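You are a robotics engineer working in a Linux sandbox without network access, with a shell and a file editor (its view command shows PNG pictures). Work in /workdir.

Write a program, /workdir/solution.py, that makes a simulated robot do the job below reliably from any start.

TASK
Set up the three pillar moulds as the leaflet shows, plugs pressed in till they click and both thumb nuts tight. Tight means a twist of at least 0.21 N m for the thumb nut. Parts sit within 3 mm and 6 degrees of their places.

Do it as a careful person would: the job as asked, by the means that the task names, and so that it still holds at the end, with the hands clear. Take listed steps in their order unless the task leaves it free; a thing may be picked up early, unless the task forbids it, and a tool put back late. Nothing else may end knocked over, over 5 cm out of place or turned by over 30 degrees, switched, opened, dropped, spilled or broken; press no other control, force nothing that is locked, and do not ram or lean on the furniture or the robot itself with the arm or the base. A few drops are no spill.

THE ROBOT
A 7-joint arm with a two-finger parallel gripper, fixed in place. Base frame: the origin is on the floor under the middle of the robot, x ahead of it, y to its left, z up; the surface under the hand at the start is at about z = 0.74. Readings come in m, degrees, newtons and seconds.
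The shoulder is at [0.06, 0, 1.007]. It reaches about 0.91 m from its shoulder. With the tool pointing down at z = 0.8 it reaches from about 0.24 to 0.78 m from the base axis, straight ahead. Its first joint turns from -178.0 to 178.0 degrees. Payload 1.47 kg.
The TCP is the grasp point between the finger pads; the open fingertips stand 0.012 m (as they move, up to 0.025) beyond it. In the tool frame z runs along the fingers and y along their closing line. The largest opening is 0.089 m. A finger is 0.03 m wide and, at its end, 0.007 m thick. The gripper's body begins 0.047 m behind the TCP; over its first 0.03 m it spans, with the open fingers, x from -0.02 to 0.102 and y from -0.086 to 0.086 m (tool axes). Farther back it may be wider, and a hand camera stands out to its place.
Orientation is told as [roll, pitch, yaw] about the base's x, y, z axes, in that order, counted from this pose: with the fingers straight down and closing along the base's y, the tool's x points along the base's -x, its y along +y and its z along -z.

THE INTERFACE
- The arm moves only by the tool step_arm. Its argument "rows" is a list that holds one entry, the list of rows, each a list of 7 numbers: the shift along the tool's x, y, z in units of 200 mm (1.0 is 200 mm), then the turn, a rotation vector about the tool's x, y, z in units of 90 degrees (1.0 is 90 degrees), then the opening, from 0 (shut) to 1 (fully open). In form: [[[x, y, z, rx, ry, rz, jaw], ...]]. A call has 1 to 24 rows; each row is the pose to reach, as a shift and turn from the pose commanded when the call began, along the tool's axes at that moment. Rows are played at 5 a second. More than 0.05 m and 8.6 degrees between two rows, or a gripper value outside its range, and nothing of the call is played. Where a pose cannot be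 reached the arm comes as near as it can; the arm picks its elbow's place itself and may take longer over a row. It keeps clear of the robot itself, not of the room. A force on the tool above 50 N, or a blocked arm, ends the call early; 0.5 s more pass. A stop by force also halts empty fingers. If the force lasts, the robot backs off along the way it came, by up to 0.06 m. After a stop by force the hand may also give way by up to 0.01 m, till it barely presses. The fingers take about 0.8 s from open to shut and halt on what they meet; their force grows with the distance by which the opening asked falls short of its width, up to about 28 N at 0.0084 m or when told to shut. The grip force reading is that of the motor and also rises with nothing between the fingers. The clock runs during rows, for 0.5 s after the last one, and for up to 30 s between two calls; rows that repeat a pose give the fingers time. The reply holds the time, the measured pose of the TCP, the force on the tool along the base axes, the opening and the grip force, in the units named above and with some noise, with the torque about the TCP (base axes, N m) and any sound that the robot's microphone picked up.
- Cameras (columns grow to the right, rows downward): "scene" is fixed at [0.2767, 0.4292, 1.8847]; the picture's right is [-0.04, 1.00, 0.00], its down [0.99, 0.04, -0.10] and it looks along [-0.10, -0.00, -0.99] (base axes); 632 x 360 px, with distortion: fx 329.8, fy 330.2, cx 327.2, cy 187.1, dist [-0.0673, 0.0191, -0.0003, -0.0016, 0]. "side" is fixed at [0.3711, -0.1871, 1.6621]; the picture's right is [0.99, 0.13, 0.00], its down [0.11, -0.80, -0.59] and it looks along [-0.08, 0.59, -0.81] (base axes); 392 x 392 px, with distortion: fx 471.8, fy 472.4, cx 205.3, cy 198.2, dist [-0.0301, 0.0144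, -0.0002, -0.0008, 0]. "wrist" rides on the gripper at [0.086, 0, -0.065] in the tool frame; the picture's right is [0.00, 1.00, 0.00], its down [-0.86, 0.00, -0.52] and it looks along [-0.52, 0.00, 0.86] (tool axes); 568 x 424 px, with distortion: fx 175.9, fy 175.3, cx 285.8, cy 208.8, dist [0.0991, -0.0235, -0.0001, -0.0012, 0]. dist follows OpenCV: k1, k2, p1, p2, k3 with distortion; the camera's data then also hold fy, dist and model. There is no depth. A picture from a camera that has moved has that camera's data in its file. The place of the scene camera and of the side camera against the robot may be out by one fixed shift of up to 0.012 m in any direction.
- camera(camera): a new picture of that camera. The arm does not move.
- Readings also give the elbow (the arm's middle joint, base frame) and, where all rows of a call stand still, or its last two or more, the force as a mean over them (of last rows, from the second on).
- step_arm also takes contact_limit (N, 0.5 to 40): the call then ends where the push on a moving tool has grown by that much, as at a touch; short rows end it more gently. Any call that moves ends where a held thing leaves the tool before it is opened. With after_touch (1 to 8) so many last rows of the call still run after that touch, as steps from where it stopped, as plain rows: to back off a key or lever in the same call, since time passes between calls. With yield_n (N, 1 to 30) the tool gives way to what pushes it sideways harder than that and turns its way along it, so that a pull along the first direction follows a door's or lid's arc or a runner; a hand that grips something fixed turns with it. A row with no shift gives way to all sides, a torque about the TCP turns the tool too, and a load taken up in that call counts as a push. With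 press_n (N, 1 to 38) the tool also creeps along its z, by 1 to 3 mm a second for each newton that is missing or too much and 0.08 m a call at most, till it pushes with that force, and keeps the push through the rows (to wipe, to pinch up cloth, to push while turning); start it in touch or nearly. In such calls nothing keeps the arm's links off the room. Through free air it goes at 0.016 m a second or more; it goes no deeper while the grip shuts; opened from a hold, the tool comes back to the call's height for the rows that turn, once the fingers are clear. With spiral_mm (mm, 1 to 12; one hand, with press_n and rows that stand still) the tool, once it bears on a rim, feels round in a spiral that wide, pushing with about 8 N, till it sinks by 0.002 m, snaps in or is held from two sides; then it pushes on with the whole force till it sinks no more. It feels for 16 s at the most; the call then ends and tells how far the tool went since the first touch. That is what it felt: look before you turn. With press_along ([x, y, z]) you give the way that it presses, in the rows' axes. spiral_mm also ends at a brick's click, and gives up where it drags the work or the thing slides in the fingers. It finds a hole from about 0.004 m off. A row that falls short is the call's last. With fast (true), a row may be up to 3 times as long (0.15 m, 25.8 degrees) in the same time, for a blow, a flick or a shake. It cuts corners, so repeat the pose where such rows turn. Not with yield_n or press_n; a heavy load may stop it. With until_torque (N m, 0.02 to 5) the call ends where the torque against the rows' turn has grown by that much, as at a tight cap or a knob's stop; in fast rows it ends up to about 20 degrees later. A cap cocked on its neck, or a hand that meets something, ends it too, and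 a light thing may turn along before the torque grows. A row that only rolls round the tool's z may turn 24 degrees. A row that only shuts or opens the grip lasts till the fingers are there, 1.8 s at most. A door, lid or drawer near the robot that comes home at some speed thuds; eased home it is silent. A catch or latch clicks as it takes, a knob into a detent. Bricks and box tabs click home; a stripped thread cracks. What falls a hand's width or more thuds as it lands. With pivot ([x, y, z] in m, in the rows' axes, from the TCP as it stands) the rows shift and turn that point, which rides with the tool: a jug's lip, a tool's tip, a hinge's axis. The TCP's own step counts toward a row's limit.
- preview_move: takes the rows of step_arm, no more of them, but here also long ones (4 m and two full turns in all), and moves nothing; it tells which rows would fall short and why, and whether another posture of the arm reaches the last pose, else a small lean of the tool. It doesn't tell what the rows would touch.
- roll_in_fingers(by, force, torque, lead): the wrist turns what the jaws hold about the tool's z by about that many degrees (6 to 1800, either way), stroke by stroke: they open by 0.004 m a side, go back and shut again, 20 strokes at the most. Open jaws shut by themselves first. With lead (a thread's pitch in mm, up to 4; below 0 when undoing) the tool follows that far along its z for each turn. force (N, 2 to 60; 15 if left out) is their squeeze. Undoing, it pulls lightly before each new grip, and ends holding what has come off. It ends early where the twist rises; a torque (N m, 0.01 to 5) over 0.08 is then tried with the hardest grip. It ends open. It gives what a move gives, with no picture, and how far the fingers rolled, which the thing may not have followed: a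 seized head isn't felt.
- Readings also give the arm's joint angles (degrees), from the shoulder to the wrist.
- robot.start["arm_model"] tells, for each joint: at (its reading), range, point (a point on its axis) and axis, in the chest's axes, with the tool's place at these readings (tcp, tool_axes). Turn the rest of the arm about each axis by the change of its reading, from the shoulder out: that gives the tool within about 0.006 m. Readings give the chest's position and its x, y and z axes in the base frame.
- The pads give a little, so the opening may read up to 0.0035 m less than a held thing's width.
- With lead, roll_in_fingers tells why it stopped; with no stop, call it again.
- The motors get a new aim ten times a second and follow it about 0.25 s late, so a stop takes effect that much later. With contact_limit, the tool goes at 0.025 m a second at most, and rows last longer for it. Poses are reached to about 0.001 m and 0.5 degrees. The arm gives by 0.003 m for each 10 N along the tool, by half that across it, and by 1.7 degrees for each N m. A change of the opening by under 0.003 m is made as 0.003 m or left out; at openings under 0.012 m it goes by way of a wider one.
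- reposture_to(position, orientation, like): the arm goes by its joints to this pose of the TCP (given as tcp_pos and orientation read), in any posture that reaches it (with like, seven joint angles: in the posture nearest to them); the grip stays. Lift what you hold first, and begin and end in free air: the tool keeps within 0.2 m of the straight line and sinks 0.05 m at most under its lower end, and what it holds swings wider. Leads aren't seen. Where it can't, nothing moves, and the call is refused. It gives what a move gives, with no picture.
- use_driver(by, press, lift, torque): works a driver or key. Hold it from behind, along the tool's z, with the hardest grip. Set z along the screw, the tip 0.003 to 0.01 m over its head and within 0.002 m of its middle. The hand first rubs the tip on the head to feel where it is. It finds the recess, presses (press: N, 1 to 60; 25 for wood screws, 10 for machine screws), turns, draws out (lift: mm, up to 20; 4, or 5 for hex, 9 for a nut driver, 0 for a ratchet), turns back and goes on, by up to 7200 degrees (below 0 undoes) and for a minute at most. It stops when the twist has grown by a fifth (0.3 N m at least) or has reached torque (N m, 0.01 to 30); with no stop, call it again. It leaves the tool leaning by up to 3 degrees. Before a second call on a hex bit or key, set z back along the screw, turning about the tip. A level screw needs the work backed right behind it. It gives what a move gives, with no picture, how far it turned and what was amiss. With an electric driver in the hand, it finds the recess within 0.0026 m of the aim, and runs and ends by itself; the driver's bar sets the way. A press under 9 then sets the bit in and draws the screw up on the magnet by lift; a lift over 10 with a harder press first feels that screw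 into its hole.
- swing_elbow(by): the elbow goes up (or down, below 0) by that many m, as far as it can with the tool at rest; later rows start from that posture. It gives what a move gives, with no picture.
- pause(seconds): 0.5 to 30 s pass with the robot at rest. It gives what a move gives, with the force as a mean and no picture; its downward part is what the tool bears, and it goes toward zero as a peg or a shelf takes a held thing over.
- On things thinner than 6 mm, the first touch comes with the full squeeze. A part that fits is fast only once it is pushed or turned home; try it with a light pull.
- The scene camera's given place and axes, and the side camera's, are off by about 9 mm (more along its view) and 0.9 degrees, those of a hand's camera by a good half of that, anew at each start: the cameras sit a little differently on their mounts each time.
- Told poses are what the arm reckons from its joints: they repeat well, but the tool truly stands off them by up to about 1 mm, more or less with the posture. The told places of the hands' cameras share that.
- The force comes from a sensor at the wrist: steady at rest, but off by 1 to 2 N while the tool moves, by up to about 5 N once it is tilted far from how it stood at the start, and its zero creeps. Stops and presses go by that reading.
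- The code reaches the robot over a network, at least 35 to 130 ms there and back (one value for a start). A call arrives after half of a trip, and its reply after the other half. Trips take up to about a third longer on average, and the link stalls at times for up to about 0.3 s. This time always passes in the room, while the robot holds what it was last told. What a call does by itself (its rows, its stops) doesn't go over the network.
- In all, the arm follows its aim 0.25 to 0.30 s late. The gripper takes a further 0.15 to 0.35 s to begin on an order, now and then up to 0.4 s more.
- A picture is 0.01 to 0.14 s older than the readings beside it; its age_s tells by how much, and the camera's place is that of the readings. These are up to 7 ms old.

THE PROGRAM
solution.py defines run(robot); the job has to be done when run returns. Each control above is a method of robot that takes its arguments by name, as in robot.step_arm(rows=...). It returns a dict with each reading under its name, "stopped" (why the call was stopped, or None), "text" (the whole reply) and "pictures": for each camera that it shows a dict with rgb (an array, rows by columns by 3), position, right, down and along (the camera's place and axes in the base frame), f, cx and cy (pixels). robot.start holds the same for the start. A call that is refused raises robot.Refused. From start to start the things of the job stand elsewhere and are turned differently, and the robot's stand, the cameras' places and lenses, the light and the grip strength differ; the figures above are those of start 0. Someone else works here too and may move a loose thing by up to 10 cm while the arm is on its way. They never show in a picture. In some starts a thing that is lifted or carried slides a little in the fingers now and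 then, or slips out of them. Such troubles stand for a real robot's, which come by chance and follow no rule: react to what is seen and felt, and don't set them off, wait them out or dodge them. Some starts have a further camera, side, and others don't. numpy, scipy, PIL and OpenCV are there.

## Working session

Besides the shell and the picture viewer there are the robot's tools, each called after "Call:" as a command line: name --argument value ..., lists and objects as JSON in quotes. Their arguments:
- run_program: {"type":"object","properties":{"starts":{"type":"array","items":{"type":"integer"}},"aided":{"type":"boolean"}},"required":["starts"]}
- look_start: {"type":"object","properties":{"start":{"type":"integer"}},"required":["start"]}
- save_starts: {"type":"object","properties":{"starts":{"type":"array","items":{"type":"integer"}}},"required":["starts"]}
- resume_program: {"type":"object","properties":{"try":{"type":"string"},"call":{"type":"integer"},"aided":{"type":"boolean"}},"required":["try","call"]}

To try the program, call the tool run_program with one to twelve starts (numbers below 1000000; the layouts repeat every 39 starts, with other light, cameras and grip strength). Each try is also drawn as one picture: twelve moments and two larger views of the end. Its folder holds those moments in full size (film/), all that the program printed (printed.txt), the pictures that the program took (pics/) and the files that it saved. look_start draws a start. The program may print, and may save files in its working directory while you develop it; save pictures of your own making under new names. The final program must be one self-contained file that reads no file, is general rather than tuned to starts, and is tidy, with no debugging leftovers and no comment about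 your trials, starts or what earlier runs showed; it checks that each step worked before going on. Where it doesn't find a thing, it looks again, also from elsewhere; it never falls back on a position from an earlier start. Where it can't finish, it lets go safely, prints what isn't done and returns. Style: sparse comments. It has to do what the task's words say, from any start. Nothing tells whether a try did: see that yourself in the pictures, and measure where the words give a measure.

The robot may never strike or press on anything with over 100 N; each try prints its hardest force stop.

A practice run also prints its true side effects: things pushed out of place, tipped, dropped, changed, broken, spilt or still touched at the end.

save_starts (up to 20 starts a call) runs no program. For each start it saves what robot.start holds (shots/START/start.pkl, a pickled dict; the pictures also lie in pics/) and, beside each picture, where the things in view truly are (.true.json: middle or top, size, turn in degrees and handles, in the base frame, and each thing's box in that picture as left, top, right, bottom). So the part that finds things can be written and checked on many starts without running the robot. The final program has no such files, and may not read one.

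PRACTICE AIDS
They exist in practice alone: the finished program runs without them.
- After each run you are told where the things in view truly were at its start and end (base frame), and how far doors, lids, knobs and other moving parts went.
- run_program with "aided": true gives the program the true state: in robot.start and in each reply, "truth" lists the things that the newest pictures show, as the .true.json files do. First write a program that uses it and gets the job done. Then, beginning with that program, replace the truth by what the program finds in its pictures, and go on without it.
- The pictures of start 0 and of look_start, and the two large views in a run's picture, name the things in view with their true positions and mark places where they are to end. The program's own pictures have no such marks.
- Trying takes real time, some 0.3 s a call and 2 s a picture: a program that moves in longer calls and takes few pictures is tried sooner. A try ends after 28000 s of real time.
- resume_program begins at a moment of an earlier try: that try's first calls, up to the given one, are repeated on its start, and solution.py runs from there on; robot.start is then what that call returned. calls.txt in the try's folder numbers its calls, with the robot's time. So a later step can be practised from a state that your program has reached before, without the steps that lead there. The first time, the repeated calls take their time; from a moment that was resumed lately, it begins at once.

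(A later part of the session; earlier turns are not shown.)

```bash
cd /workdir && cat src/a_arm.py src/b_view.py
```

```text
"""Sets up three pillar moulds: plugs, tubes, wick bar, thumb nuts, wick pins.

Lengths are in mm and angles in degrees. Places are in the bench frame: its origin lies on
the table under the middle of the mould base, x runs along the base, y away from the robot.
A hand pose is (x, y, z, yaw, tilt): the camera side of the hand faces yaw, and the fingers
lean that way by tilt.
"""
import collections
import contextlib
import functools
import heapq
import itertools
import re
from dataclasses import dataclass, field, replace

import cv2
import numpy as np
from scipy.spatial.transform import Rotation

TABLE_Z = 740.0
FULL_OPEN = 88.8
UP = np.array([0.0, 0.0, 1.0])


class Trouble(Exception):
    """A step did not go as planned."""


def wrap(angle):
    return (angle + 180.0) % 360.0 - 180.0


def heading(yaw):
    a = np.radians(yaw)
    return np.stack([np.cos(a), np.sin(a), np.zeros_like(a)], -1)


def bearing(v):
    return np.degrees(np.arctan2(v[..., 1], v[..., 0]))


def norm(v):
    return np.linalg.norm(v, axis=-1)


def dot(a, b):
    return (a * b).sum(-1)


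def unit(v):
    return v / (norm(v)[..., None] + 1e-12)


def across(v, axis):
    """The direction of v, seen along an axis."""
    return unit(v - dot(v, axis)[..., None] * axis)


def spin(yaw):
    return np.stack([heading(yaw), heading(yaw + 90.0), UP], -1)


def tool_axes(pose):
    pose = np.asarray(pose, float)
    ahead, tilt = heading(pose[..., 3]), np.radians(pose[..., 4:5])
    x = np.cos(tilt) * ahead + np.sin(tilt) * UP
    z = np.sin(tilt) * ahead - np.cos(tilt) * UP
    return np.stack([x, np.cross(z, x), z], -1)


def raised(pose, by):
    return np.asarray(pose, float) + [0, 0, by, 0, 0]


@dataclass
class Frame:
    """The bench frame, as seen from the robot's base."""
    origin: np.ndarray
    yaw: float

    def point(self, p):
        return (p - self.origin) @ spin(self.yaw)

    def axes(self, axes):
        return spin(self.yaw).T @ axes


# ---------------------------------------------------------------- the hand's shape

CAMERA_IN_TOOL = np.array([85.0, 0.0, -66.0])


def tip_reach(opening):
    """How far the fingertips stand beyond the TCP."""
    return np.sqrt(55.0 ** 2 - (opening / 2 - 9) ** 2) - 29.9


def block_points(near, far, spacing=5.0):
    """Surface points of a block between two rectangles, each (x0, x1, y0, y1, z)."""
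    near, far = np.array(near, float), np.array(far, float)
    sizes = (max(near[1] - near[0], far[1] - far[0]), max(near[3] - near[2], far[3] - far[2]),
             abs(far - near).max())
    a, b, c = np.meshgrid(*(np.linspace(0, 1, int(size / spacing) + 2) for size in sizes))
    shell = (a % 1 == 0) | (b % 1 == 0) | (c % 1 == 0)
    a, b, cut = a[shell], b[shell], near + c[shell][:, None] * (far - near)
    return np.stack([cut[:, 0] + a * (cut[:, 1] - cut[:, 0]),
                     cut[:, 2] + b * (cut[:, 3] - cut[:, 2]), cut[:, 4]], 1)


@functools.lru_cache(None)
def hand_pieces(opening):
    """Convex pieces of the hand, as points in the tool frame."""
    tip, gap = tip_reach(opening), opening / 2
    elbow_y = np.interp(opening, [0, 40, 89], [53, 70, 86])
    elbow_z = np.interp(opening, [0, 40, 89], [-40, -51, -70])
    pad, knuckle = (-15.5, 15.5, gap, gap + 7), (-15.5, 15.5, gap, gap + 13)
    elbow = (-15.5, 15.5, min(gap, 25), elbow_y)
    finger = [block_points((*pad, tip), (*pad, tip - 12)),
              block_points((*knuckle, tip - 12), (*knuckle, tip - 38)),
              block_points((*knuckle, tip - 38), (*elbow, elbow_z + 6), 6),
              block_points((*elbow, elbow_z + 6), (-15.5, 15.5, 25, 50, -100), 8)]
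    pieces = finger + [piece * [1, -1, 1] for piece in finger] + [
        block_points((-23, 23, -51, 51, -47), (-38, 38, -51, 51, -100), 6),
        block_points((-38, 38, -51, 51, -100), (-40, 40, -56, 51, -175), 10),
        block_points((-40, 40, -40, 40, -175), (-45, 45, -45, 45, -300), 16),
        block_points((-56, -33, -19, 19, -80), (-56, -33, -19, 19, -120), 6)]
    for piece in pieces:
        chamfer = max(76, elbow_y + 7) - abs(piece[:, 1])
        piece[:, 0] = np.clip(piece[:, 0], -chamfer, chamfer)
    camera = block_points((-13, 13, -13, 13, 1), (-13, 13, -13, 13, -25))
    return pieces + [CAMERA_IN_TOOL + camera @ Rotation.from_euler("y", -31, degrees=True).as_matrix().T,
                     block_points((70, 98, -12, 12, -88), (30, 60, -12, 12, -130), 8)]


# ---------------------------------------------------------------- the arm

@dataclass
class Posture:
    head: np.ndarray            # where the hand's axis passes the wrist
    wrist: np.ndarray
    elbow: np.ndarray
    slack: np.ndarray           # how far the wrist stays from the outer and the inner end of its reach
    roll: np.ndarray            # the last three joints; the wrist flips over where it is not bent
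    bend: np.ndarray
    twist: np.ndarray

    @property
    def leeway(self):
        return np.min([self.slack - 4, 100 - abs(self.roll), self.bend - 13, 172 - abs(self.twist)], 0)

    @property
    def strain(self):
        cost = (0.4 * np.maximum(0, 30 - self.slack) + 0.3 * np.maximum(0, abs(self.roll) - 25)
                + np.maximum(0, 25 - self.bend) + 0.3 * np.maximum(0, abs(self.twist) - 135) + 0.01 * abs(self.twist))
        return np.where(self.leeway > 4, cost, np.inf)


class Arm:
    def __init__(self, robot):
        self.robot = robot
        self.reply = robot.start
        self.frame = Frame(np.array([0.0, 0.0, TABLE_Z]), 0.0)
        self.opening = FULL_OPEN
        model = robot.start["arm_model"]
        joints = np.array(model["point"]) * 1000
        chest = np.array(robot.start["chest position"]) * 1000
        self.shoulder_in_base = chest + joints[0] @ np.array(robot.start["chest axes"])
        self.upper_arm, self.forearm = norm(joints[3] - joints[1]), norm(joints[4] - joints[3])
        self.crook = np.arccos(abs(unit(joints[4] - joints[3]) @ model["axis"][4]))
        to_tcp = np.array(model["tcp"]) * 1000 - joints[4]
        self.hand_length = abs(to_tcp @ np.array(model["axis"][6]))
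        self.wrist_link = np.sqrt(to_tcp @ to_tcp - self.hand_length ** 2)

    @property
    def shoulder(self):
        return self.frame.point(self.shoulder_in_base)

    @property
    def tcp(self):
        return self.frame.point(np.array(self.reply["tcp_pos"]) * 1000)

    @property
    def axes(self):
        turn = Rotation.from_euler("xyz", self.reply["orientation"], degrees=True)
        return self.frame.axes(turn.as_matrix() @ np.diag([-1.0, 1.0, -1.0]))

    @property
    def pose(self):
        axes = self.axes
        return np.array([*self.tcp, bearing(axes[:, 1]) + 90, np.degrees(np.arcsin(axes[2, 0]))])

    @property
    def width(self):
        return self.reply["grip_width"] * 1000

    @property
    def wound(self):
        joints = np.abs(self.reply["joint angles"])
        return joints[0] > 150 or joints[2] > 75 or joints[4] > 100

    def posture(self, poses):
        """How the arm stands at these poses with its elbow on top."""
        poses = np.asarray(poses, float)
        x, y, z = np.moveaxis(tool_axes(poses), -1, 0)
        head = poses[..., :3] - self.hand_length * z
        along = unit(head - self.shoulder)
        for _ in range(4):
            wrist = head - self.wrist_link * across(along, z)
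            out, distance = unit(wrist - self.shoulder), norm(wrist - self.shoulder)[..., None]
            down = across(-UP, out)
            dip = np.arccos(np.clip((distance ** 2 + self.forearm ** 2 - self.upper_arm ** 2) / (2 * distance * self.forearm), -1, 1))
            along = np.cos(dip + self.crook) * out + np.sin(dip + self.crook) * down
        side = np.cross(out, down)
        return Posture(head, wrist, elbow=wrist - self.forearm * (np.cos(dip) * out + np.sin(dip) * down),
                       slack=np.minimum(self.upper_arm + self.forearm - distance, distance - 110)[..., 0],
                       roll=np.degrees(np.arctan2(dot(z, side), dot(z, np.cross(side, along)))),
                       bend=np.degrees(np.arccos(np.clip(dot(z, along), -1, 1))),
                       twist=np.degrees(np.arctan2(dot(along, y), dot(along, x))))

    def line(self, start, goal, step=45.0, turn=8.0):
        """Poses from start to goal, turning the way that the last joint allows."""
        start, goal = np.array(start, float), np.array(goal, float)
        change = goal - start
        change[3] = wrap(change[3])
        if abs(change[3]) > 6:
            swing = wrap(bearing(goal[:3] - self.shoulder) - bearing(start[:3] - self.shoulder))
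            first, last = self.posture([start, goal]).twist
            change[3] += 360 * round((swing + last - first - change[3]) / 360)
        count = int(max(norm(change[:3]) / step, norm(change[3:]) / turn)) + 1
        return start + np.arange(1, count + 1)[:, None] / count * change

    def play(self, poses, **options):
        """One call of rows, counted from the measured pose. Tells whether it ran through."""
        tcp, axes = self.tcp, self.axes
        rows = [[*((pose[:3] - tcp) @ axes / 200),
                 *(Rotation.from_matrix(axes.T @ tool_axes(pose)).as_rotvec(degrees=True) / 90),
                 np.clip(self.opening / FULL_OPEN, 0, 1)] for pose in poses]
        self.reply = self.robot.step_arm(rows=[np.array(rows).tolist()], **options)
        return not self.reply["stopped"] and not any("out of reach" in key for key in self.reply)

    def follow(self, poses):
        poses = list(poses)
        while poses:
            batch, poses = poses[:23], poses[23:]
            if not self.play(batch + batch[-1:]):
                raise Trouble(self.reply["stopped"] or "a pose is out of reach")

    def move(self, goal, step=45.0):
        self.follow(self.line(self.pose, goal, step))

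    def struggle(self, goal):
        """Goes as near to goal as the arm's posture lets it."""
        for _ in self.line(self.pose, goal, 30):
            self.play(self.line(self.pose, goal, 30)[:1])
            if self.reply["stopped"]:
                raise Trouble(self.reply["stopped"])

    def grip(self, opening):
        self.opening = opening
        self.reply = self.robot.step_arm(rows=[[[0, 0, 0, 0, 0, 0, min(opening / FULL_OPEN, 1)]]])

    def touch(self, goal, force=3.0, step=2.0):
        """Goes gently towards goal till something is in the way. Returns the height left."""
        step = max(step, norm(goal[:3] - self.tcp) / 22)
        self.play(self.line(self.pose, goal, step), contact_limit=force)
        if "left the tool" in (self.reply["stopped"] or ""):
            raise Trouble(self.reply["stopped"])
        return self.tcp[2] - goal[2]

    def press(self, force, rows=2, **options):
        self.play([self.pose] * rows, press_n=force, press_along=(-UP @ self.axes).tolist(), **options)

    def roll(self, by, force, torque, lead):
        self.reply = self.robot.roll_in_fingers(by=float(by), force=force, torque=torque, lead=lead)
        self.opening = self.width
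        return abs(self.reply["fingers rolled"])

    def lift_elbow(self):
        if abs(self.reply["joint angles"][2]) > 20:
            with contextlib.suppress(self.robot.Refused):
                self.reply = self.robot.swing_elbow(by=0.2)

    def unwind(self, pose):
        """Goes to pose with the elbow up and the arm in one upright plane."""
        place = self.frame.origin + spin(self.frame.yaw) @ pose[:3]
        axes = spin(self.frame.yaw) @ tool_axes(pose) @ np.diag([-1.0, 1.0, -1.0])
        posture = np.array([bearing(place - self.shoulder_in_base), -10, 0, 110, 0, 80, -self.posture(pose).twist])
        for share in (0.5, 1):
            like = share * posture + (1 - share) * np.array(self.reply["joint angles"])
            with contextlib.suppress(self.robot.Refused):
                self.reply = self.robot.reposture_to(
                    position=(place / 1000).tolist(), like=like.tolist(),
                    orientation=Rotation.from_matrix(axes).as_euler("xyz", degrees=True).tolist())

    def picture(self, camera="wrist"):
        return self.robot.camera(camera=camera)["pictures"][camera]


# ---------------------------------------------------------------- pictures

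class View:
    """A picture and the place of its camera in the bench frame."""

    def __init__(self, picture):
        self.lens = picture
        self.image = cv2.GaussianBlur(picture["rgb"].astype(np.float32), (0, 0), 0.6) / 200
        self.told_position = np.array(picture["position"]) * 1000
        u, _, vt = np.linalg.svd(np.stack([picture["right"], picture["down"], picture["along"]], 1))
        self.told_axes = u @ vt
        self.free = np.ones(self.image.shape[:2], np.float32)

    def locate(self, frame, mount=np.zeros(6)):
        """mount: how the camera sits off its told place, in mm and mrad."""
        self.position = frame.point(self.told_position + self.told_axes @ mount[:3])
        self.axes = frame.axes(self.told_axes @ Rotation.from_rotvec(mount[3:] / 1000).as_matrix())
        return self

    def project(self, points):
        local = (points - self.position) @ self.axes
        depth = np.maximum(local[..., 2], 1.0)
        x, y = local[..., 0] / depth, local[..., 1] / depth
        k1, k2, p1, p2, k3 = self.lens["dist"]
        r2 = np.minimum(x * x + y * y, 4.5)
        gain = 1 + r2 * (k1 + r2 * (k2 + r2 * k3))
        column = x * gain + 2 * p1 * x * y + p2 * (r2 + 2 * x * x)
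        row = y * gain + p1 * (r2 + 2 * y * y) + 2 * p2 * x * y
        return np.stack([self.lens["f"] * column + self.lens["cx"],
                         self.lens["fy"] * row + self.lens["cy"]], -1) - 0.5

    def sample(self, pixels, image=None):
        image = self.image if image is None else image
        grid = np.clip(pixels, -99, 9999).astype(np.float32).reshape(len(pixels), -1, 2)
        values = cv2.remap(image, grid[..., 0], grid[..., 1], cv2.INTER_LINEAR)
        return values.reshape(pixels.shape[:-1] + image.shape[2:])

    def colours(self, points):
        """The colours at these points, and whether the points are in view."""
        pixels = self.project(points)
        return self.sample(pixels), self.sample(pixels, self.free) > 0.99

    def hide(self, points, margin=3):
        """Marks what lies behind a convex thing as unseen."""
        points = points[(points - self.position) @ self.axes[:, 2] > 12]
        if len(points) > 2:
            hull = cv2.convexHull(np.int32(self.project(points)))
            cv2.fillConvexPoly(self.free, hull, 0)
            cv2.polylines(self.free, [hull], True, 0, 2 * margin)

    def hide_hand(self, tcp, axes, opening, margin=3):
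        for piece in hand_pieces(round(opening))[:9]:
            self.hide(tcp + piece @ axes.T, margin)

    def balance(self):
        """Scales the colours so that the table is white."""
        rgb, seen = self.colours(plane_grid(np.arange(-470, 470, 6), np.arange(-105, 195, 6), 0))
        if seen.sum() > 20:
            rgb = rgb[seen]
            brightness = rgb.mean(1)
            low, high = np.percentile(brightness, [55, 85])
            self.image /= np.median(rgb[(brightness >= low) & (brightness <= high)], axis=0)


def plane_grid(xs, ys, z):
    x, y = np.meshgrid(xs, ys)
    return np.stack([x, y, np.full(x.shape, z)], -1).astype(float)


# An outline is an array of rows: point, tangent, outward direction, tint. The tint weighs the
# colours so that they are higher inside than outside; rows with no tint don't count, and
# shiny ones take an edge of either kind.

DARK = np.array([-1, -1, -1]) / 3
SHINY = -DARK


def circle(centre, radius, tint=DARK, count=32):
    outward = heading(np.arange(count) * 360.0 / count)
    return np.hstack([centre + radius * outward, np.cross(UP, outward), outward, np.tile(tint, (count, 1))])


def segment(a, b, outward, tint=DARK, count=8):
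    a, b = np.array(a, float), np.array(b, float)
    return np.hstack([np.linspace(a, b, count), np.tile([*unit(b - a), *outward, *tint], (count, 1))])


def flanks(eye, low, high, radius, tint=DARK):
    """The two sides of an upright rod, as seen from eye."""
    aside = np.degrees(np.arccos(min(radius / norm((eye - low)[:2]), 1.0)))
    return np.vstack([segment(low + radius * out, high + radius * out, out, tint, int(norm(high - low) / 5) + 2)
                      for out in heading(bearing(eye - low) + np.array([-aside, aside]))])


def only(outline, rows):
    outline[:, 9:] *= np.reshape(rows, (-1, 1))
    return outline


def far_side(eye, outline):
    return only(outline, dot(unit(eye - outline[:, :3]), outline[:, 6:9]) < -0.15)


def silhouette(eye, stack, tints):
    """The outer edge of a stack of cylinders round the z axis, each (radius, bottom, top)."""
    parts = []
    for (radius, low, high), tint in zip(stack, tints):
        parts += [circle(z * UP, radius, tint) for z in (low, high) if radius > 3]
        parts.append(flanks(eye, (low + 2) * UP, (high - 2) * UP, radius, tint))
    outline = np.vstack(parts)
    rays = outline[:, :3] + 0.3 * outline[:, 6:9] - eye
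    for radius, *ends in stack:
        a, b = ((eye + rays * (z - eye[2]) / (rays[:, 2:] + 1e-9))[:, :2] for z in ends)
        nearest = np.clip(dot(a, a - b) / (norm(a - b) ** 2 + 1e-9), 0, 1)
        only(outline, norm(a + nearest[:, None] * (b - a)) > radius)
    return outline


def find_edges(view, outline, reach):
    """The strongest edge across each point of an outline: pixels, normals and contrasts."""
    points, along, outward, tint = np.split(outline, 4, axis=1)
    pixels = view.project(points)
    tangent = unit(view.project(points + 0.1 * along) - pixels)
    normal = tangent[:, ::-1] * [1, -1]
    normal *= np.sign(((view.project(points + 0.1 * outward) - pixels) * normal).sum(1))[:, None]
    steps = np.arange(-reach - 1, reach + 1.01, 0.25)
    rays = pixels[:, None] + steps[:, None] * normal[:, None]
    rgb = sum(view.sample(rays + side * tangent[:, None]) for side in (-0.7, 0, 0.7)) / 3
    profile = (rgb * tint[:, None]).sum(2)
    drop, steps = profile[:, :-6] - profile[:, 6:], steps[3:-3]
    drop = np.where((tint > 0).all(1)[:, None], abs(drop), drop)
    best = drop.argmax(1)
    inner = np.clip(best, 1, len(steps) - 2)
    before, peak, after = (drop[np.arange(len(points)), inner + k] for k in (-1, 0, 1))
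    offset = steps[inner] + 0.125 * np.clip((before - after) / (before - 2 * peak + after - 1e-9), -2, 2)
    usable = tint.any(1) & (view.sample(rays, view.free).min(1) > 0.99)
    return pixels + offset[:, None] * normal, normal, np.where(usable, peak * (best == inner), np.nan)


def fit_outline(views, start, outline, reaches, hold=0.01):
    """Fits the values so that outline(values, view) lies on edges in all the views.

    hold ties them to the start. Returns them and the share of the outline that lies on edges.
    """
    values = np.array(start, float)
    hold = hold * np.ones(len(values))
    for reach in reaches:
        edges = [find_edges(view, outline(values, view), reach) for view in views]

        def misfit(trial):
            return np.concatenate([
                ((view.project(outline(trial, view)[:, :3]) - pixels) * normal).sum(1)[contrast > 0.025]
                for view, (pixels, normal, contrast) in zip(views, edges)])

        error = misfit(values)
        slope = np.stack([(misfit(values + step) - error) / 0.02 for step in 0.02 * np.eye(len(values))], 1)
        change = np.zeros(len(values))
        for _ in range(8):
            weighted = slope.T / (1 + ((error + slope @ change) / max(0.5, reach / 5)) ** 2)
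            change = -np.linalg.solve(weighted @ slope + np.diag(hold ** 2),
                                      weighted @ error + hold ** 2 * (values - start))
        values = values + change
    seen = sum(np.isfinite(contrast).sum() for _, _, contrast in edges)
    return values, (abs(misfit(values)) < 1.2).sum() / max(seen, 12)


# ---------------------------------------------------------------- the base and the camera's mount

BASE_HALF = (130.0, 35.0)
BASE_TOP = 12.0
SOCKET_X = (-66.0, -5.0, 62.0)
SOCKET_BORE = (13.2, 17.2, 21.2)
SOCKET_TOP = 19.0
POST_X = (-112.0, 112.0)
POST_TOP = 128.0
POST_RADIUS = 4.0


def spot_base(view):
    """The dark green base in one view: how far its size is off, and its frame."""
    view.locate(Frame(np.array([0.0, 0.0, TABLE_Z]), 0.0))
    xs, ys = np.arange(-300, 900, 2.0), np.arange(-800, 800, 2.0)
    rgb, _ = view.colours(plane_grid(xs, ys, BASE_TOP))
    red, green, blue = np.moveaxis(cv2.GaussianBlur(rgb, (0, 0), 1), -1, 0)
    mask = np.uint8((green > 1.08 * red + 0.01) & (blue > 0.85 * red) & (green > 0.95 * blue))
    mask = cv2.morphologyEx(mask, cv2.MORPH_CLOSE, np.ones((7, 7), np.uint8))
    mask = cv2.morphologyEx(mask, cv2.MORPH_OPEN, np.ones((5, 5), np.uint8))
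    best = (np.inf, None)
    for contour in cv2.findContours(mask, cv2.RETR_EXTERNAL, cv2.CHAIN_APPROX_NONE)[0]:
        (column, row), (length, width), yaw = cv2.minAreaRect(contour)
        if length < width:
            length, width, yaw = width, length, yaw + 90
        error = abs(2 * length - 270) + abs(2 * width - 80)
        origin = np.array([xs[0] + 2 * column, ys[0] + 2 * row, TABLE_Z])
        if heading(yaw + 90) @ origin < 0:
            yaw += 180
        if error < best[0]:
            best = (error, Frame(origin, wrap(yaw)))
    return best


def plate_outline(eye):
    """The base plate's outer edge as seen from about eye."""
    x, y = BASE_HALF
    parts = []
    for side in (-1, 1):
        z = 0 if eye[1] * side > y else BASE_TOP
        parts.append(segment([4 - x, side * y, z], [x - 4, side * y, z], [0, side, 0], count=40))
        z = 0 if eye[0] * side > x else BASE_TOP
        parts += [segment([side * x, half * 16, z], [side * x, half * (y - 2), z], [side, 0, 0], count=6)
                  for half in (-1, 1)]
    return np.vstack(parts)


def fittings_outline(view):
    """The sockets' bores and the tops of the posts."""
    parts = [far_side(view.position, circle([x, 0, SOCKET_TOP], bore)) for x, bore in zip(SOCKET_X, SOCKET_BORE)]
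    for x in POST_X:
        top = np.array([x, 0, POST_TOP])
        post = np.vstack([flanks(view.position, top - 50 * UP, top - 2 * UP, POST_RADIUS),
                          far_side(view.position, circle(top, POST_RADIUS, count=24))])
        parts.append(only(post, norm((view.position - top)[:2]) > 50))
    return np.vstack(parts)


def calibrate(views, frame):
    """The base's frame, the hand camera's mount and the fit's quality, from views of the base."""
    plates = {view: plate_outline(view.locate(frame).position) for view in views}

    def framed(values):
        return Frame(frame.origin + [values[6], values[7], 0], frame.yaw + values[8] / 10)

    def plate(values, view):
        return plates[view.locate(framed(values), values[:6])]

    def whole(values, view):
        return np.vstack([plate(values, view), fittings_outline(view)])

    values, _ = fit_outline(views, np.zeros(9), plate, (20, 14, 9, 6, 4))
    values, share = fit_outline(views, values, whole, (3, 2, 2))
    return framed(values), values[:6], share
```

```bash
cd /workdir && cat src/c_things.py
```

```text
# ---------------------------------------------------------------- the things on the table

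COLOURS = ("yellow", "red", "blue")
TAN = np.array([0, 0, -1.0])
TINTS = np.array([[0, 1.0, -1.0], [1.0, -1.0, 0], [-1.0, 0, 1.0]])
PLUG_FOOT, PLUG_FLANGE, PLUG_HOLE, PLUG_HEIGHT = 8.2, 13.3, 15.5, 24.3
TUBE_HEIGHT, TUBE_WALL = 80.0, 2.7
BAR_HEIGHT, BAR_TOP = 14.0, 119.0
NUT_COLLAR, NUT_RADIUS, NUT_HEIGHT = 4.0, 13.6, 15.2
PIN_LENGTH, PIN_HEAD, PIN_RADIUS, PIN_FOOT = 117.0, 19.0, 7.5, 8.0
BLOCK_HEIGHT = 40.0
BOXES = {"bar": (125.0, 9.0), "block": (65.0, 25.0)}      # half length, half width
LEAFLET_HALF, LEAFLET_HEIGHT, LEAFLET_LEAN = 210.0, 300.0, 0.17
RESTS = {"plug": (113, 53, 180, 0), "tube": (90, 0), "nut": (90, 180, 0), "pin": (86.5, 78, 95, 104)}


@dataclass(eq=False)
class Part:
    kind: str
    size: int = 0
    at: np.ndarray = None       # the middle of its foot
    yaw: float = 0.0
    lean: float = 0.0           # how far it is tipped over, with its foot towards yaw
    seated: bool = False

    def __str__(self):
        which = {"plug": COLOURS, "tube": ("slim", "medium", "wide")}.get(self.kind)
        return f"{which[self.size]} {self.kind}" if which else self.kind

    @property
    def stack(self):
        """Its shape as cylinders (radius, bottom, top), from the foot up."""
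        more = 4.0 * self.size
        return {"plug": [(12.7 + more, 0, PLUG_FOOT), (18.8 + more, PLUG_FOOT, PLUG_FLANGE),
                         (14.1 + more, PLUG_FLANGE, PLUG_HEIGHT)],
                "tube": [(18 + more, 0, TUBE_HEIGHT)],
                "bar": [(BOXES["bar"][1], 0, BAR_HEIGHT)],
                "block": [(BOXES["block"][1], 0, BLOCK_HEIGHT)],
                "nut": [(7.5, 0, NUT_COLLAR), (NUT_RADIUS, NUT_COLLAR, NUT_HEIGHT)],
                "pin": [(1.3, 0, PIN_LENGTH - PIN_HEAD), (PIN_RADIUS, PIN_LENGTH - PIN_HEAD, PIN_LENGTH)]}[self.kind]

    @property
    def tipped(self):
        return abs(self.lean) > 30

    @property
    def round(self):
        """Whether it looks the same from all sides."""
        return self.kind not in BOXES and self.lean % 180 == 0

    @property
    def radius(self):
        return max(self.stack)[0]

    @property
    def height(self):
        return self.stack[-1][2]

    @property
    def width(self):
        """How wide it is in the fingers."""
        return 2 * (self.radius if self.tipped else self.stack[-1][0])

    @property
    def axes(self):
        return tool_axes([0, 0, 0, self.yaw, self.lean]) * [1, -1, -1]

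    @property
    def waist(self):
        """The middle of its widest piece."""
        return self.at + np.mean(max(self.stack)[1:]) * self.axes[:, 2]

    @property
    def points(self):
        if self.kind in BOXES:
            ends = np.outer(BOXES[self.kind], [-1, 1]).ravel()
            return self.at + block_points((*ends, 0), (*ends, self.height), 8) @ self.axes.T
        rings = [radius * heading(np.arange(0, 360, 30.0)) + z * UP
                 for radius, low, high in self.stack for z in np.linspace(low, high, int((high - low) / 25) + 2)]
        return self.at + np.vstack(rings) @ self.axes.T

    @property
    def prism(self):
        """The room it takes: x, y, yaw, half length, half width, rounding, top."""
        if not self.lean:
            extent = (*BOXES[self.kind], 0) if self.kind in BOXES else (0, 0, self.radius)
            return (*self.at[:2], self.yaw, *extent, self.at[2] + self.height)
        points = self.points @ spin(self.yaw)
        low, high = points.min(0), points.max(0)
        return (*(spin(self.yaw) @ (low + high) / 2)[:2], self.yaw, *(high - low)[:2] / 2, 0, high[2])

    @property
    def top(self):
        return self.prism[6]

    def placed(self, waist, yaw, lean):
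        part = replace(self, at=np.zeros(3), yaw=yaw, lean=lean)
        return replace(part, at=waist - part.waist)

    def resting(self, place, yaw, lean, floor=0.0):
        """The part on a level floor, with its waist over that place."""
        part = self.placed(place, yaw, lean)
        return replace(part, at=part.at + (floor - part.points[:, 2].min()) * UP)

    def outline(self, view):
        axes, tipped = self.axes, self.tipped
        eye, top = (view.position - self.at) @ axes, self.height * UP

        def bores(radius, count):
            return [only(circle(z * UP, radius, count=count), facing > 20)
                    for z, facing in ((0, -eye[2]), (self.height, eye[2] - self.height))]

        if self.kind == "bar":
            lines = ([circle(top + [x, 0, 0], 8.7, tint, 16) for x, tint in zip(SOCKET_X, TINTS)]
                     + [circle(top + [x, 0, 0], 4.6, DARK, 16) for x in POST_X])
        elif self.kind == "tube":
            outside = silhouette(eye, self.stack, [SHINY if tipped else DARK])
            lines = bores(self.radius - TUBE_WALL, 48) + [only(outside, tipped | (outside[:, 2] == self.height))]
        elif self.kind == "pin":
            lines = [silhouette(eye, self.stack, [SHINY * (tipped or self.at[2] > BAR_TOP), DARK])]
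        elif self.kind == "nut":
            lines = [silhouette(eye, self.stack, [TINTS[0]] * 2)] + bores(3.9, 24)
        else:
            hole = circle(PLUG_HOLE * UP, 2.0, count=20)
            lines = [silhouette(eye, self.stack, [TINTS[self.size]] * 3), only(hole, unit(eye)[2] > 0.6)]
        outline = np.vstack(lines)
        outline[:, :9] = (outline[:, :9].reshape(-1, 3) @ axes.T).reshape(-1, 9)
        outline[:, :3] += self.at
        return outline


def beside(points, prism):
    """How far points are from an upright prism, seen from above."""
    x, y, yaw, length, width, rounding, _ = prism
    flat = abs((points[..., :2] - [x, y]) @ spin(yaw)[:2, :2]) - [length, width]
    return norm(np.maximum(flat, 0)) + np.minimum(flat.max(-1), 0) - rounding


@dataclass
class Leaflet:
    at: np.ndarray              # the middle of its front foot edge
    yaw: float

    def face(self, xs, zs):
        x, z = np.meshgrid(xs, zs)
        return self.at + np.stack([x, z * LEAFLET_LEAN, z], -1) @ spin(self.yaw).T

    def local(self, points):
        """Along its foot, in front of its leaning face, and up."""
        x, y, z = np.moveaxis((points - self.at) @ spin(self.yaw), -1, 0)
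        return x, (z * LEAFLET_LEAN - y) / np.hypot(1, LEAFLET_LEAN), z

    def distance(self, points):
        x, ahead, z = self.local(points)
        gaps = np.stack([ahead, abs(x) - LEAFLET_HALF, z - LEAFLET_HEIGHT], -1)
        return norm(np.maximum(gaps, 0)) + np.minimum(gaps.max(-1), 0)

    def covers(self, eye, points):
        (eye_x, near, _), (x, far, _) = self.local(eye), self.local(points)
        across = eye_x + (x - eye_x) * near / np.maximum(near - far, 1e-6)
        return (far < 4) & (np.minimum(abs(across), abs(x)) < LEAFLET_HALF + 2)


def find_leaflet(views):
    """Its face is the plane on which the views agree; its sides show against the tan wall."""
    def agreement(guess):
        face = Leaflet(np.array([0, guess[0], 0]), guess[1]).face(np.arange(-120, 121, 3), np.arange(15, 200, 3))
        prints = []
        for view in near:
            rgb, seen = view.colours(face)
            grey = np.log(rgb.mean(-1) + 0.1)
            detail = np.clip(grey - cv2.GaussianBlur(grey, (0, 0), 4), -0.15, 0.15)
            prints.append(detail * cv2.erode(np.float32(seen), np.ones((5, 5))))
        return (sum(prints) ** 2 - sum(one ** 2 for one in prints)).sum()

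    near = [view for view in views if abs(view.position[0]) < 200]
    y, yaw = max(itertools.product(range(50, 170, 5), range(-15, 16, 3)), key=agreement)
    y, yaw = max(itertools.product(range(y - 4, y + 5), range(yaw - 2, yaw + 3)), key=agreement)
    leaflet = Leaflet(np.array([0.0, y, 0.0]), yaw)
    xs = np.arange(-450, 451)
    face = leaflet.face(xs, np.arange(130, 230, 3))
    step = np.r_[np.ones(25), -np.ones(25)]
    score = np.zeros(len(xs))
    for view in views:
        rgb, seen = view.colours(face)
        tan = ramp(chroma(rgb)[1], 0.02, 0.08)
        score += (smooth(tan, step[None]) * (smooth(seen, abs(step)[None]) > 49.5)).sum(0)
    width = int(2 * LEAFLET_HALF)
    middle = xs[np.argmax(score[:-width] - score[width:])] + LEAFLET_HALF
    return Leaflet(leaflet.at + middle * heading(yaw), yaw)


def find_table(views, leaflet):
    """The white table's left, right, front and back edges; the wall rises from the last."""
    def outline(values, view):
        left, right, front, back = values
        edges = np.vstack([segment([left, -90, 0], [left, 180, 0], [1, 0, 0], count=16),
                           segment([right, -90, 0], [right, 180, 0], [-1, 0, 0], TAN, 16),
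                           segment([-460, front, 0], [460, front, 0], [0, 1, 0], count=40),
                           segment([-460, back, 0], [460, back, 0], [0, -1, 0], TAN, 60)])
        return only(edges, ~leaflet.covers(view.position, edges[:, :3]))

    left, right, front, back = fit_outline(views, [-485, 485, -115, 205], outline, (20, 10, 4, 2))[0]
    return np.array([min(left, -right), max(right, -left), front, back])


def chroma(rgb):
    """Red against green, and green against blue."""
    total = rgb.sum(-1) + 0.05
    return (rgb[..., 0] - rgb[..., 1]) / total, (rgb[..., 1] - rgb[..., 2]) / total


def ramp(value, low, high):
    return np.clip((value - low) / (high - low), 0, 1)


def looks(colour, rgb):
    """How much each pixel has this colour, from 0 to 1."""
    redness, yellowness = chroma(rgb)
    if colour == "yellow":
        return ramp(yellowness, 0.11, 0.16) * ramp(yellowness - redness, 0.0, 0.05)
    if colour == "brass":
        return np.maximum(looks("yellow", rgb), ramp(rgb.mean(-1), 1.03, 1.13))
    if colour == "red":
        return ramp(redness - yellowness, 0.08, 0.16)
    if colour == "blue":
        return ramp(-yellowness, 0.06, 0.11)
    return ramp(rgb.mean(-1), 0.6, 0.45) * ramp(abs(redness), 0.07, 0.045) * ramp(abs(yellowness + 0.01), 0.09, 0.06)


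def ring_kernel(inner, outer, step):
    half = int(outer / step) + 1
    offsets = plane_grid(*[step * np.arange(-half, half + 1)] * 2, 0)
    weight = ramp(norm(offsets), inner - step / 2, inner + step / 2) * ramp(norm(offsets), outer + step / 2, outer - step / 2)
    return np.float32(weight / weight.sum()), np.float32(unit(offsets))


def smooth(image, kernel):
    return cv2.filter2D(np.float32(image), -1, kernel, borderType=cv2.BORDER_CONSTANT)


def blob(colour, radius, gap):
    """Scores a patch of one colour with other colours round it."""
    def score(rgb, seen, step):
        mask = looks(colour, rgb) * seen
        disc, ring = ring_kernel(-9, radius - 1, step)[0], ring_kernel(radius + gap, radius + gap + 5, step)[0]
        support = smooth(seen, disc)
        return smooth(mask, disc) / (support + 0.01) - smooth(mask, ring) / (smooth(seen, ring) + 0.01), support
    return score


def rim(radius):
    """Scores a grey ring that is darker inside."""
    def score(rgb, seen, step):
        grey = np.log(rgb.mean(-1) + 0.1)
        slope = np.stack([cv2.Sobel(grey, -1, *order) / 8 / step for order in ((1, 0), (0, 1))], -1)
        slope *= (seen / np.hypot(norm(slope), 0.03))[..., None]
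        ring, outward = ring_kernel(radius - TUBE_WALL - 1, radius - TUBE_WALL + 0.5, step)
        rise = sum(smooth(slope[..., k], ring * outward[..., k]) for k in (0, 1))
        redness, yellowness = chroma(rgb)
        tinted = np.maximum(ramp(abs(redness), 0.03, 0.06), ramp(abs(yellowness), 0.05, 0.1)) * seen
        support = smooth(seen, ring)
        return (rise - smooth(tinted, ring_kernel(radius - TUBE_WALL + 0.5, radius - 0.5, step)[0])) / (support + 0.01), support
    return score


def streak(part):
    """Scores the long edges and highlights of a lying tube, with its ends."""
    def score(rgb, seen, step):
        grey = np.log(rgb.mean(-1) + 0.1)
        slope = np.stack([cv2.Sobel(grey, -1, *order) / 8 / step for order in ((1, 0), (0, 1))], -1)
        slope *= (cv2.erode(np.float32(seen), np.ones((3, 3))) / np.hypot(norm(slope), 0.015))[..., None]
        along, over = abs(np.moveaxis(slope @ spin(part.yaw)[:2, :2], -1, 0))
        x, y = abs(np.moveaxis(plane_grid(*[step * np.arange(-28, 29)] * 2, 0) @ spin(part.yaw)[:, :2], -1, 0))
        body, ends, beyond = (np.float32(zone / zone.sum()) for zone in (
            (x < 35) & (y < part.radius + 3), (abs(x - 40) < 4) & (y < part.radius - 3), (abs(x - 50) < 4) & (y < part.radius)))
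        stripes = over - along
        return smooth(stripes, body) + (smooth(along, ends) - smooth(np.maximum(stripes, 0), beyond)) / 2, smooth(seen, body)
    return score


def score_map(views, leaflet, grid, score):
    """A score over a level grid, averaged over the views; steep ones count most."""
    total = weights = 0
    for view in views:
        rgb, seen = view.colours(grid)
        value, support = score(rgb, seen & ~leaflet.covers(view.position, grid), grid[0, 1, 0] - grid[0, 0, 0])
        weight = ramp(support, 0.5, 0.9) * unit(view.position - grid)[..., 2] ** 4
        total, weights = total + weight * value, weights + weight
    return total / (weights + 0.02)


def around(place, reach):
    return np.add.outer(place[:2], [-reach, reach]).ravel()


def spot(part, views, leaflet, area, others=()):
    """The likeliest place of a part within (x0, x1, y0, y1), apart from the others: score, part."""
    def grid_at(z, step=2.0, margin=32):
        return plane_grid(np.arange(area[0] - margin, area[1] + margin, step),
                          np.arange(area[2] - margin, area[3] + margin, step), part.at[2] + z)

    if part.kind == "bar":
        grid = grid_at(BAR_HEIGHT, margin=90)
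        yellow, score, blue = (score_map(views, leaflet, grid, blob(colour, 8, 3)) for colour in COLOURS)
    else:
        grid, scorer = {
            "plug": lambda: (grid_at(PLUG_FLANGE), blob(COLOURS[part.size], part.radius, 4)),
            "tube": lambda: (grid_at(TUBE_HEIGHT, 1.0), rim(part.radius)),
            "nut": lambda: (grid_at(NUT_HEIGHT - 5), blob("brass", NUT_RADIUS, 2)),
            "pin": lambda: (grid_at(PIN_LENGTH - PIN_HEAD / 2), blob("black", PIN_RADIUS, 6)),
        }[part.kind]()
        score = score_map(views, leaflet, grid, scorer)
    x, y = grid[..., 0], grid[..., 1]
    score[(x < area[0]) | (x > area[1]) | (y < area[2]) | (y > area[3])] = -1
    for other in others:
        score[beside(grid, other.prism) < part.radius - 4] = -1
    if part.kind != "bar":
        best = np.unravel_index(score.argmax(), score.shape)
        return score[best], replace(part, at=np.array([x[best], y[best], part.at[2]]))

    cells = np.column_stack(np.unravel_index(np.argsort(-score, axis=None)[:60], score.shape))
    yaws = np.arange(-180, 180, 1.0)
    total = score[tuple(cells.T)][:, None]
    for marks, offset in ((yellow, SOCKET_X[0]), (blue, SOCKET_X[2])):
        there = np.float32(cells[:, None, ::-1] + heading(yaws)[:, :2] * (offset - SOCKET_X[1]) / 2)
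        total = total + cv2.remap(np.float32(marks), there[..., 0], there[..., 1], cv2.INTER_LINEAR)
    cell, turn = np.unravel_index(total.argmax(), total.shape)
    at = grid[tuple(cells[cell])] - SOCKET_X[1] * heading(yaws[turn]) - BAR_HEIGHT * UP
    return total.max() / 3, replace(part, at=at, yaw=yaws[turn])


def spot_tipped(part, views, leaflet, area, others):
    """The likeliest place of a part that may lie any way up, apart from these prisms."""
    grid = plane_grid(np.arange(area[0] - 60, area[1] + 60, 2.0), np.arange(area[2] - 60, area[3] + 60, 2.0), part.radius)
    if part.kind == "tube":
        scorers = [streak(replace(part, yaw=yaw)) for yaw in range(0, 180, 15)]
    else:
        colour = {"plug": COLOURS[part.size], "nut": "brass", "pin": "black"}[part.kind]
        scorers = [blob(colour, min(0.8 * part.radius + 1, 14), part.radius - 2)]
    score = np.max([score_map(views, leaflet, grid, scorer) for scorer in scorers], 0)
    x, y = grid[..., 0], grid[..., 1]
    score[(x < area[0]) | (x > area[1]) | (y < area[2]) | (y > area[3])] = -1
    for prism in others:
        score[beside(grid, prism) < 4] = -1
    return grid[np.unravel_index(score.argmax(), score.shape)]


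def best_fit(fits):
    return max(fits, key=lambda fit: fit[0])


def recognise(part, place, floor, views):
    """How a part rests near that place: share, part."""
    fits = []
    for lean in RESTS[part.kind]:
        yaws = range(0, 360, 15 if part.kind in ("pin", "tube") else 30) if lean % 180 else [0]
        share, seen = best_fit(measure(part.resting(place, yaw, lean, floor), views, reaches=(14, 8, 5, 3, 2)) for yaw in yaws)
        free_share, free = measure(seen, views, np.eye(3), tipping=lean % 180 > 0)
        fits += [(share + 0.1 * (lean == 0), seen), (free_share - 0.12 + 0.1 * (lean == 0), free)]
    return best_fit(fits)


def measure(part, views, directions=np.eye(3)[:2], reaches=(5, 3, 2), tipping=False):
    """Turns the part and shifts it along these directions till its outline fits the nearest views: share, part."""
    views = [view for view in views if view.colours(part.points)[1].mean() > 0.2]
    views = sorted(views, key=lambda view: norm(view.position - part.at))[:3]
    if not views:
        return 0.0, part

    def moved(values):
        return part.placed(part.waist + values[2:] @ directions,
                           part.yaw + (not part.round) * values[0], part.lean + tipping * values[1])

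    values, share = fit_outline(views, np.zeros(len(directions) + 2),
                                lambda values, view: moved(values).outline(view), reaches, 0.05)
    return share, moved(values)
```

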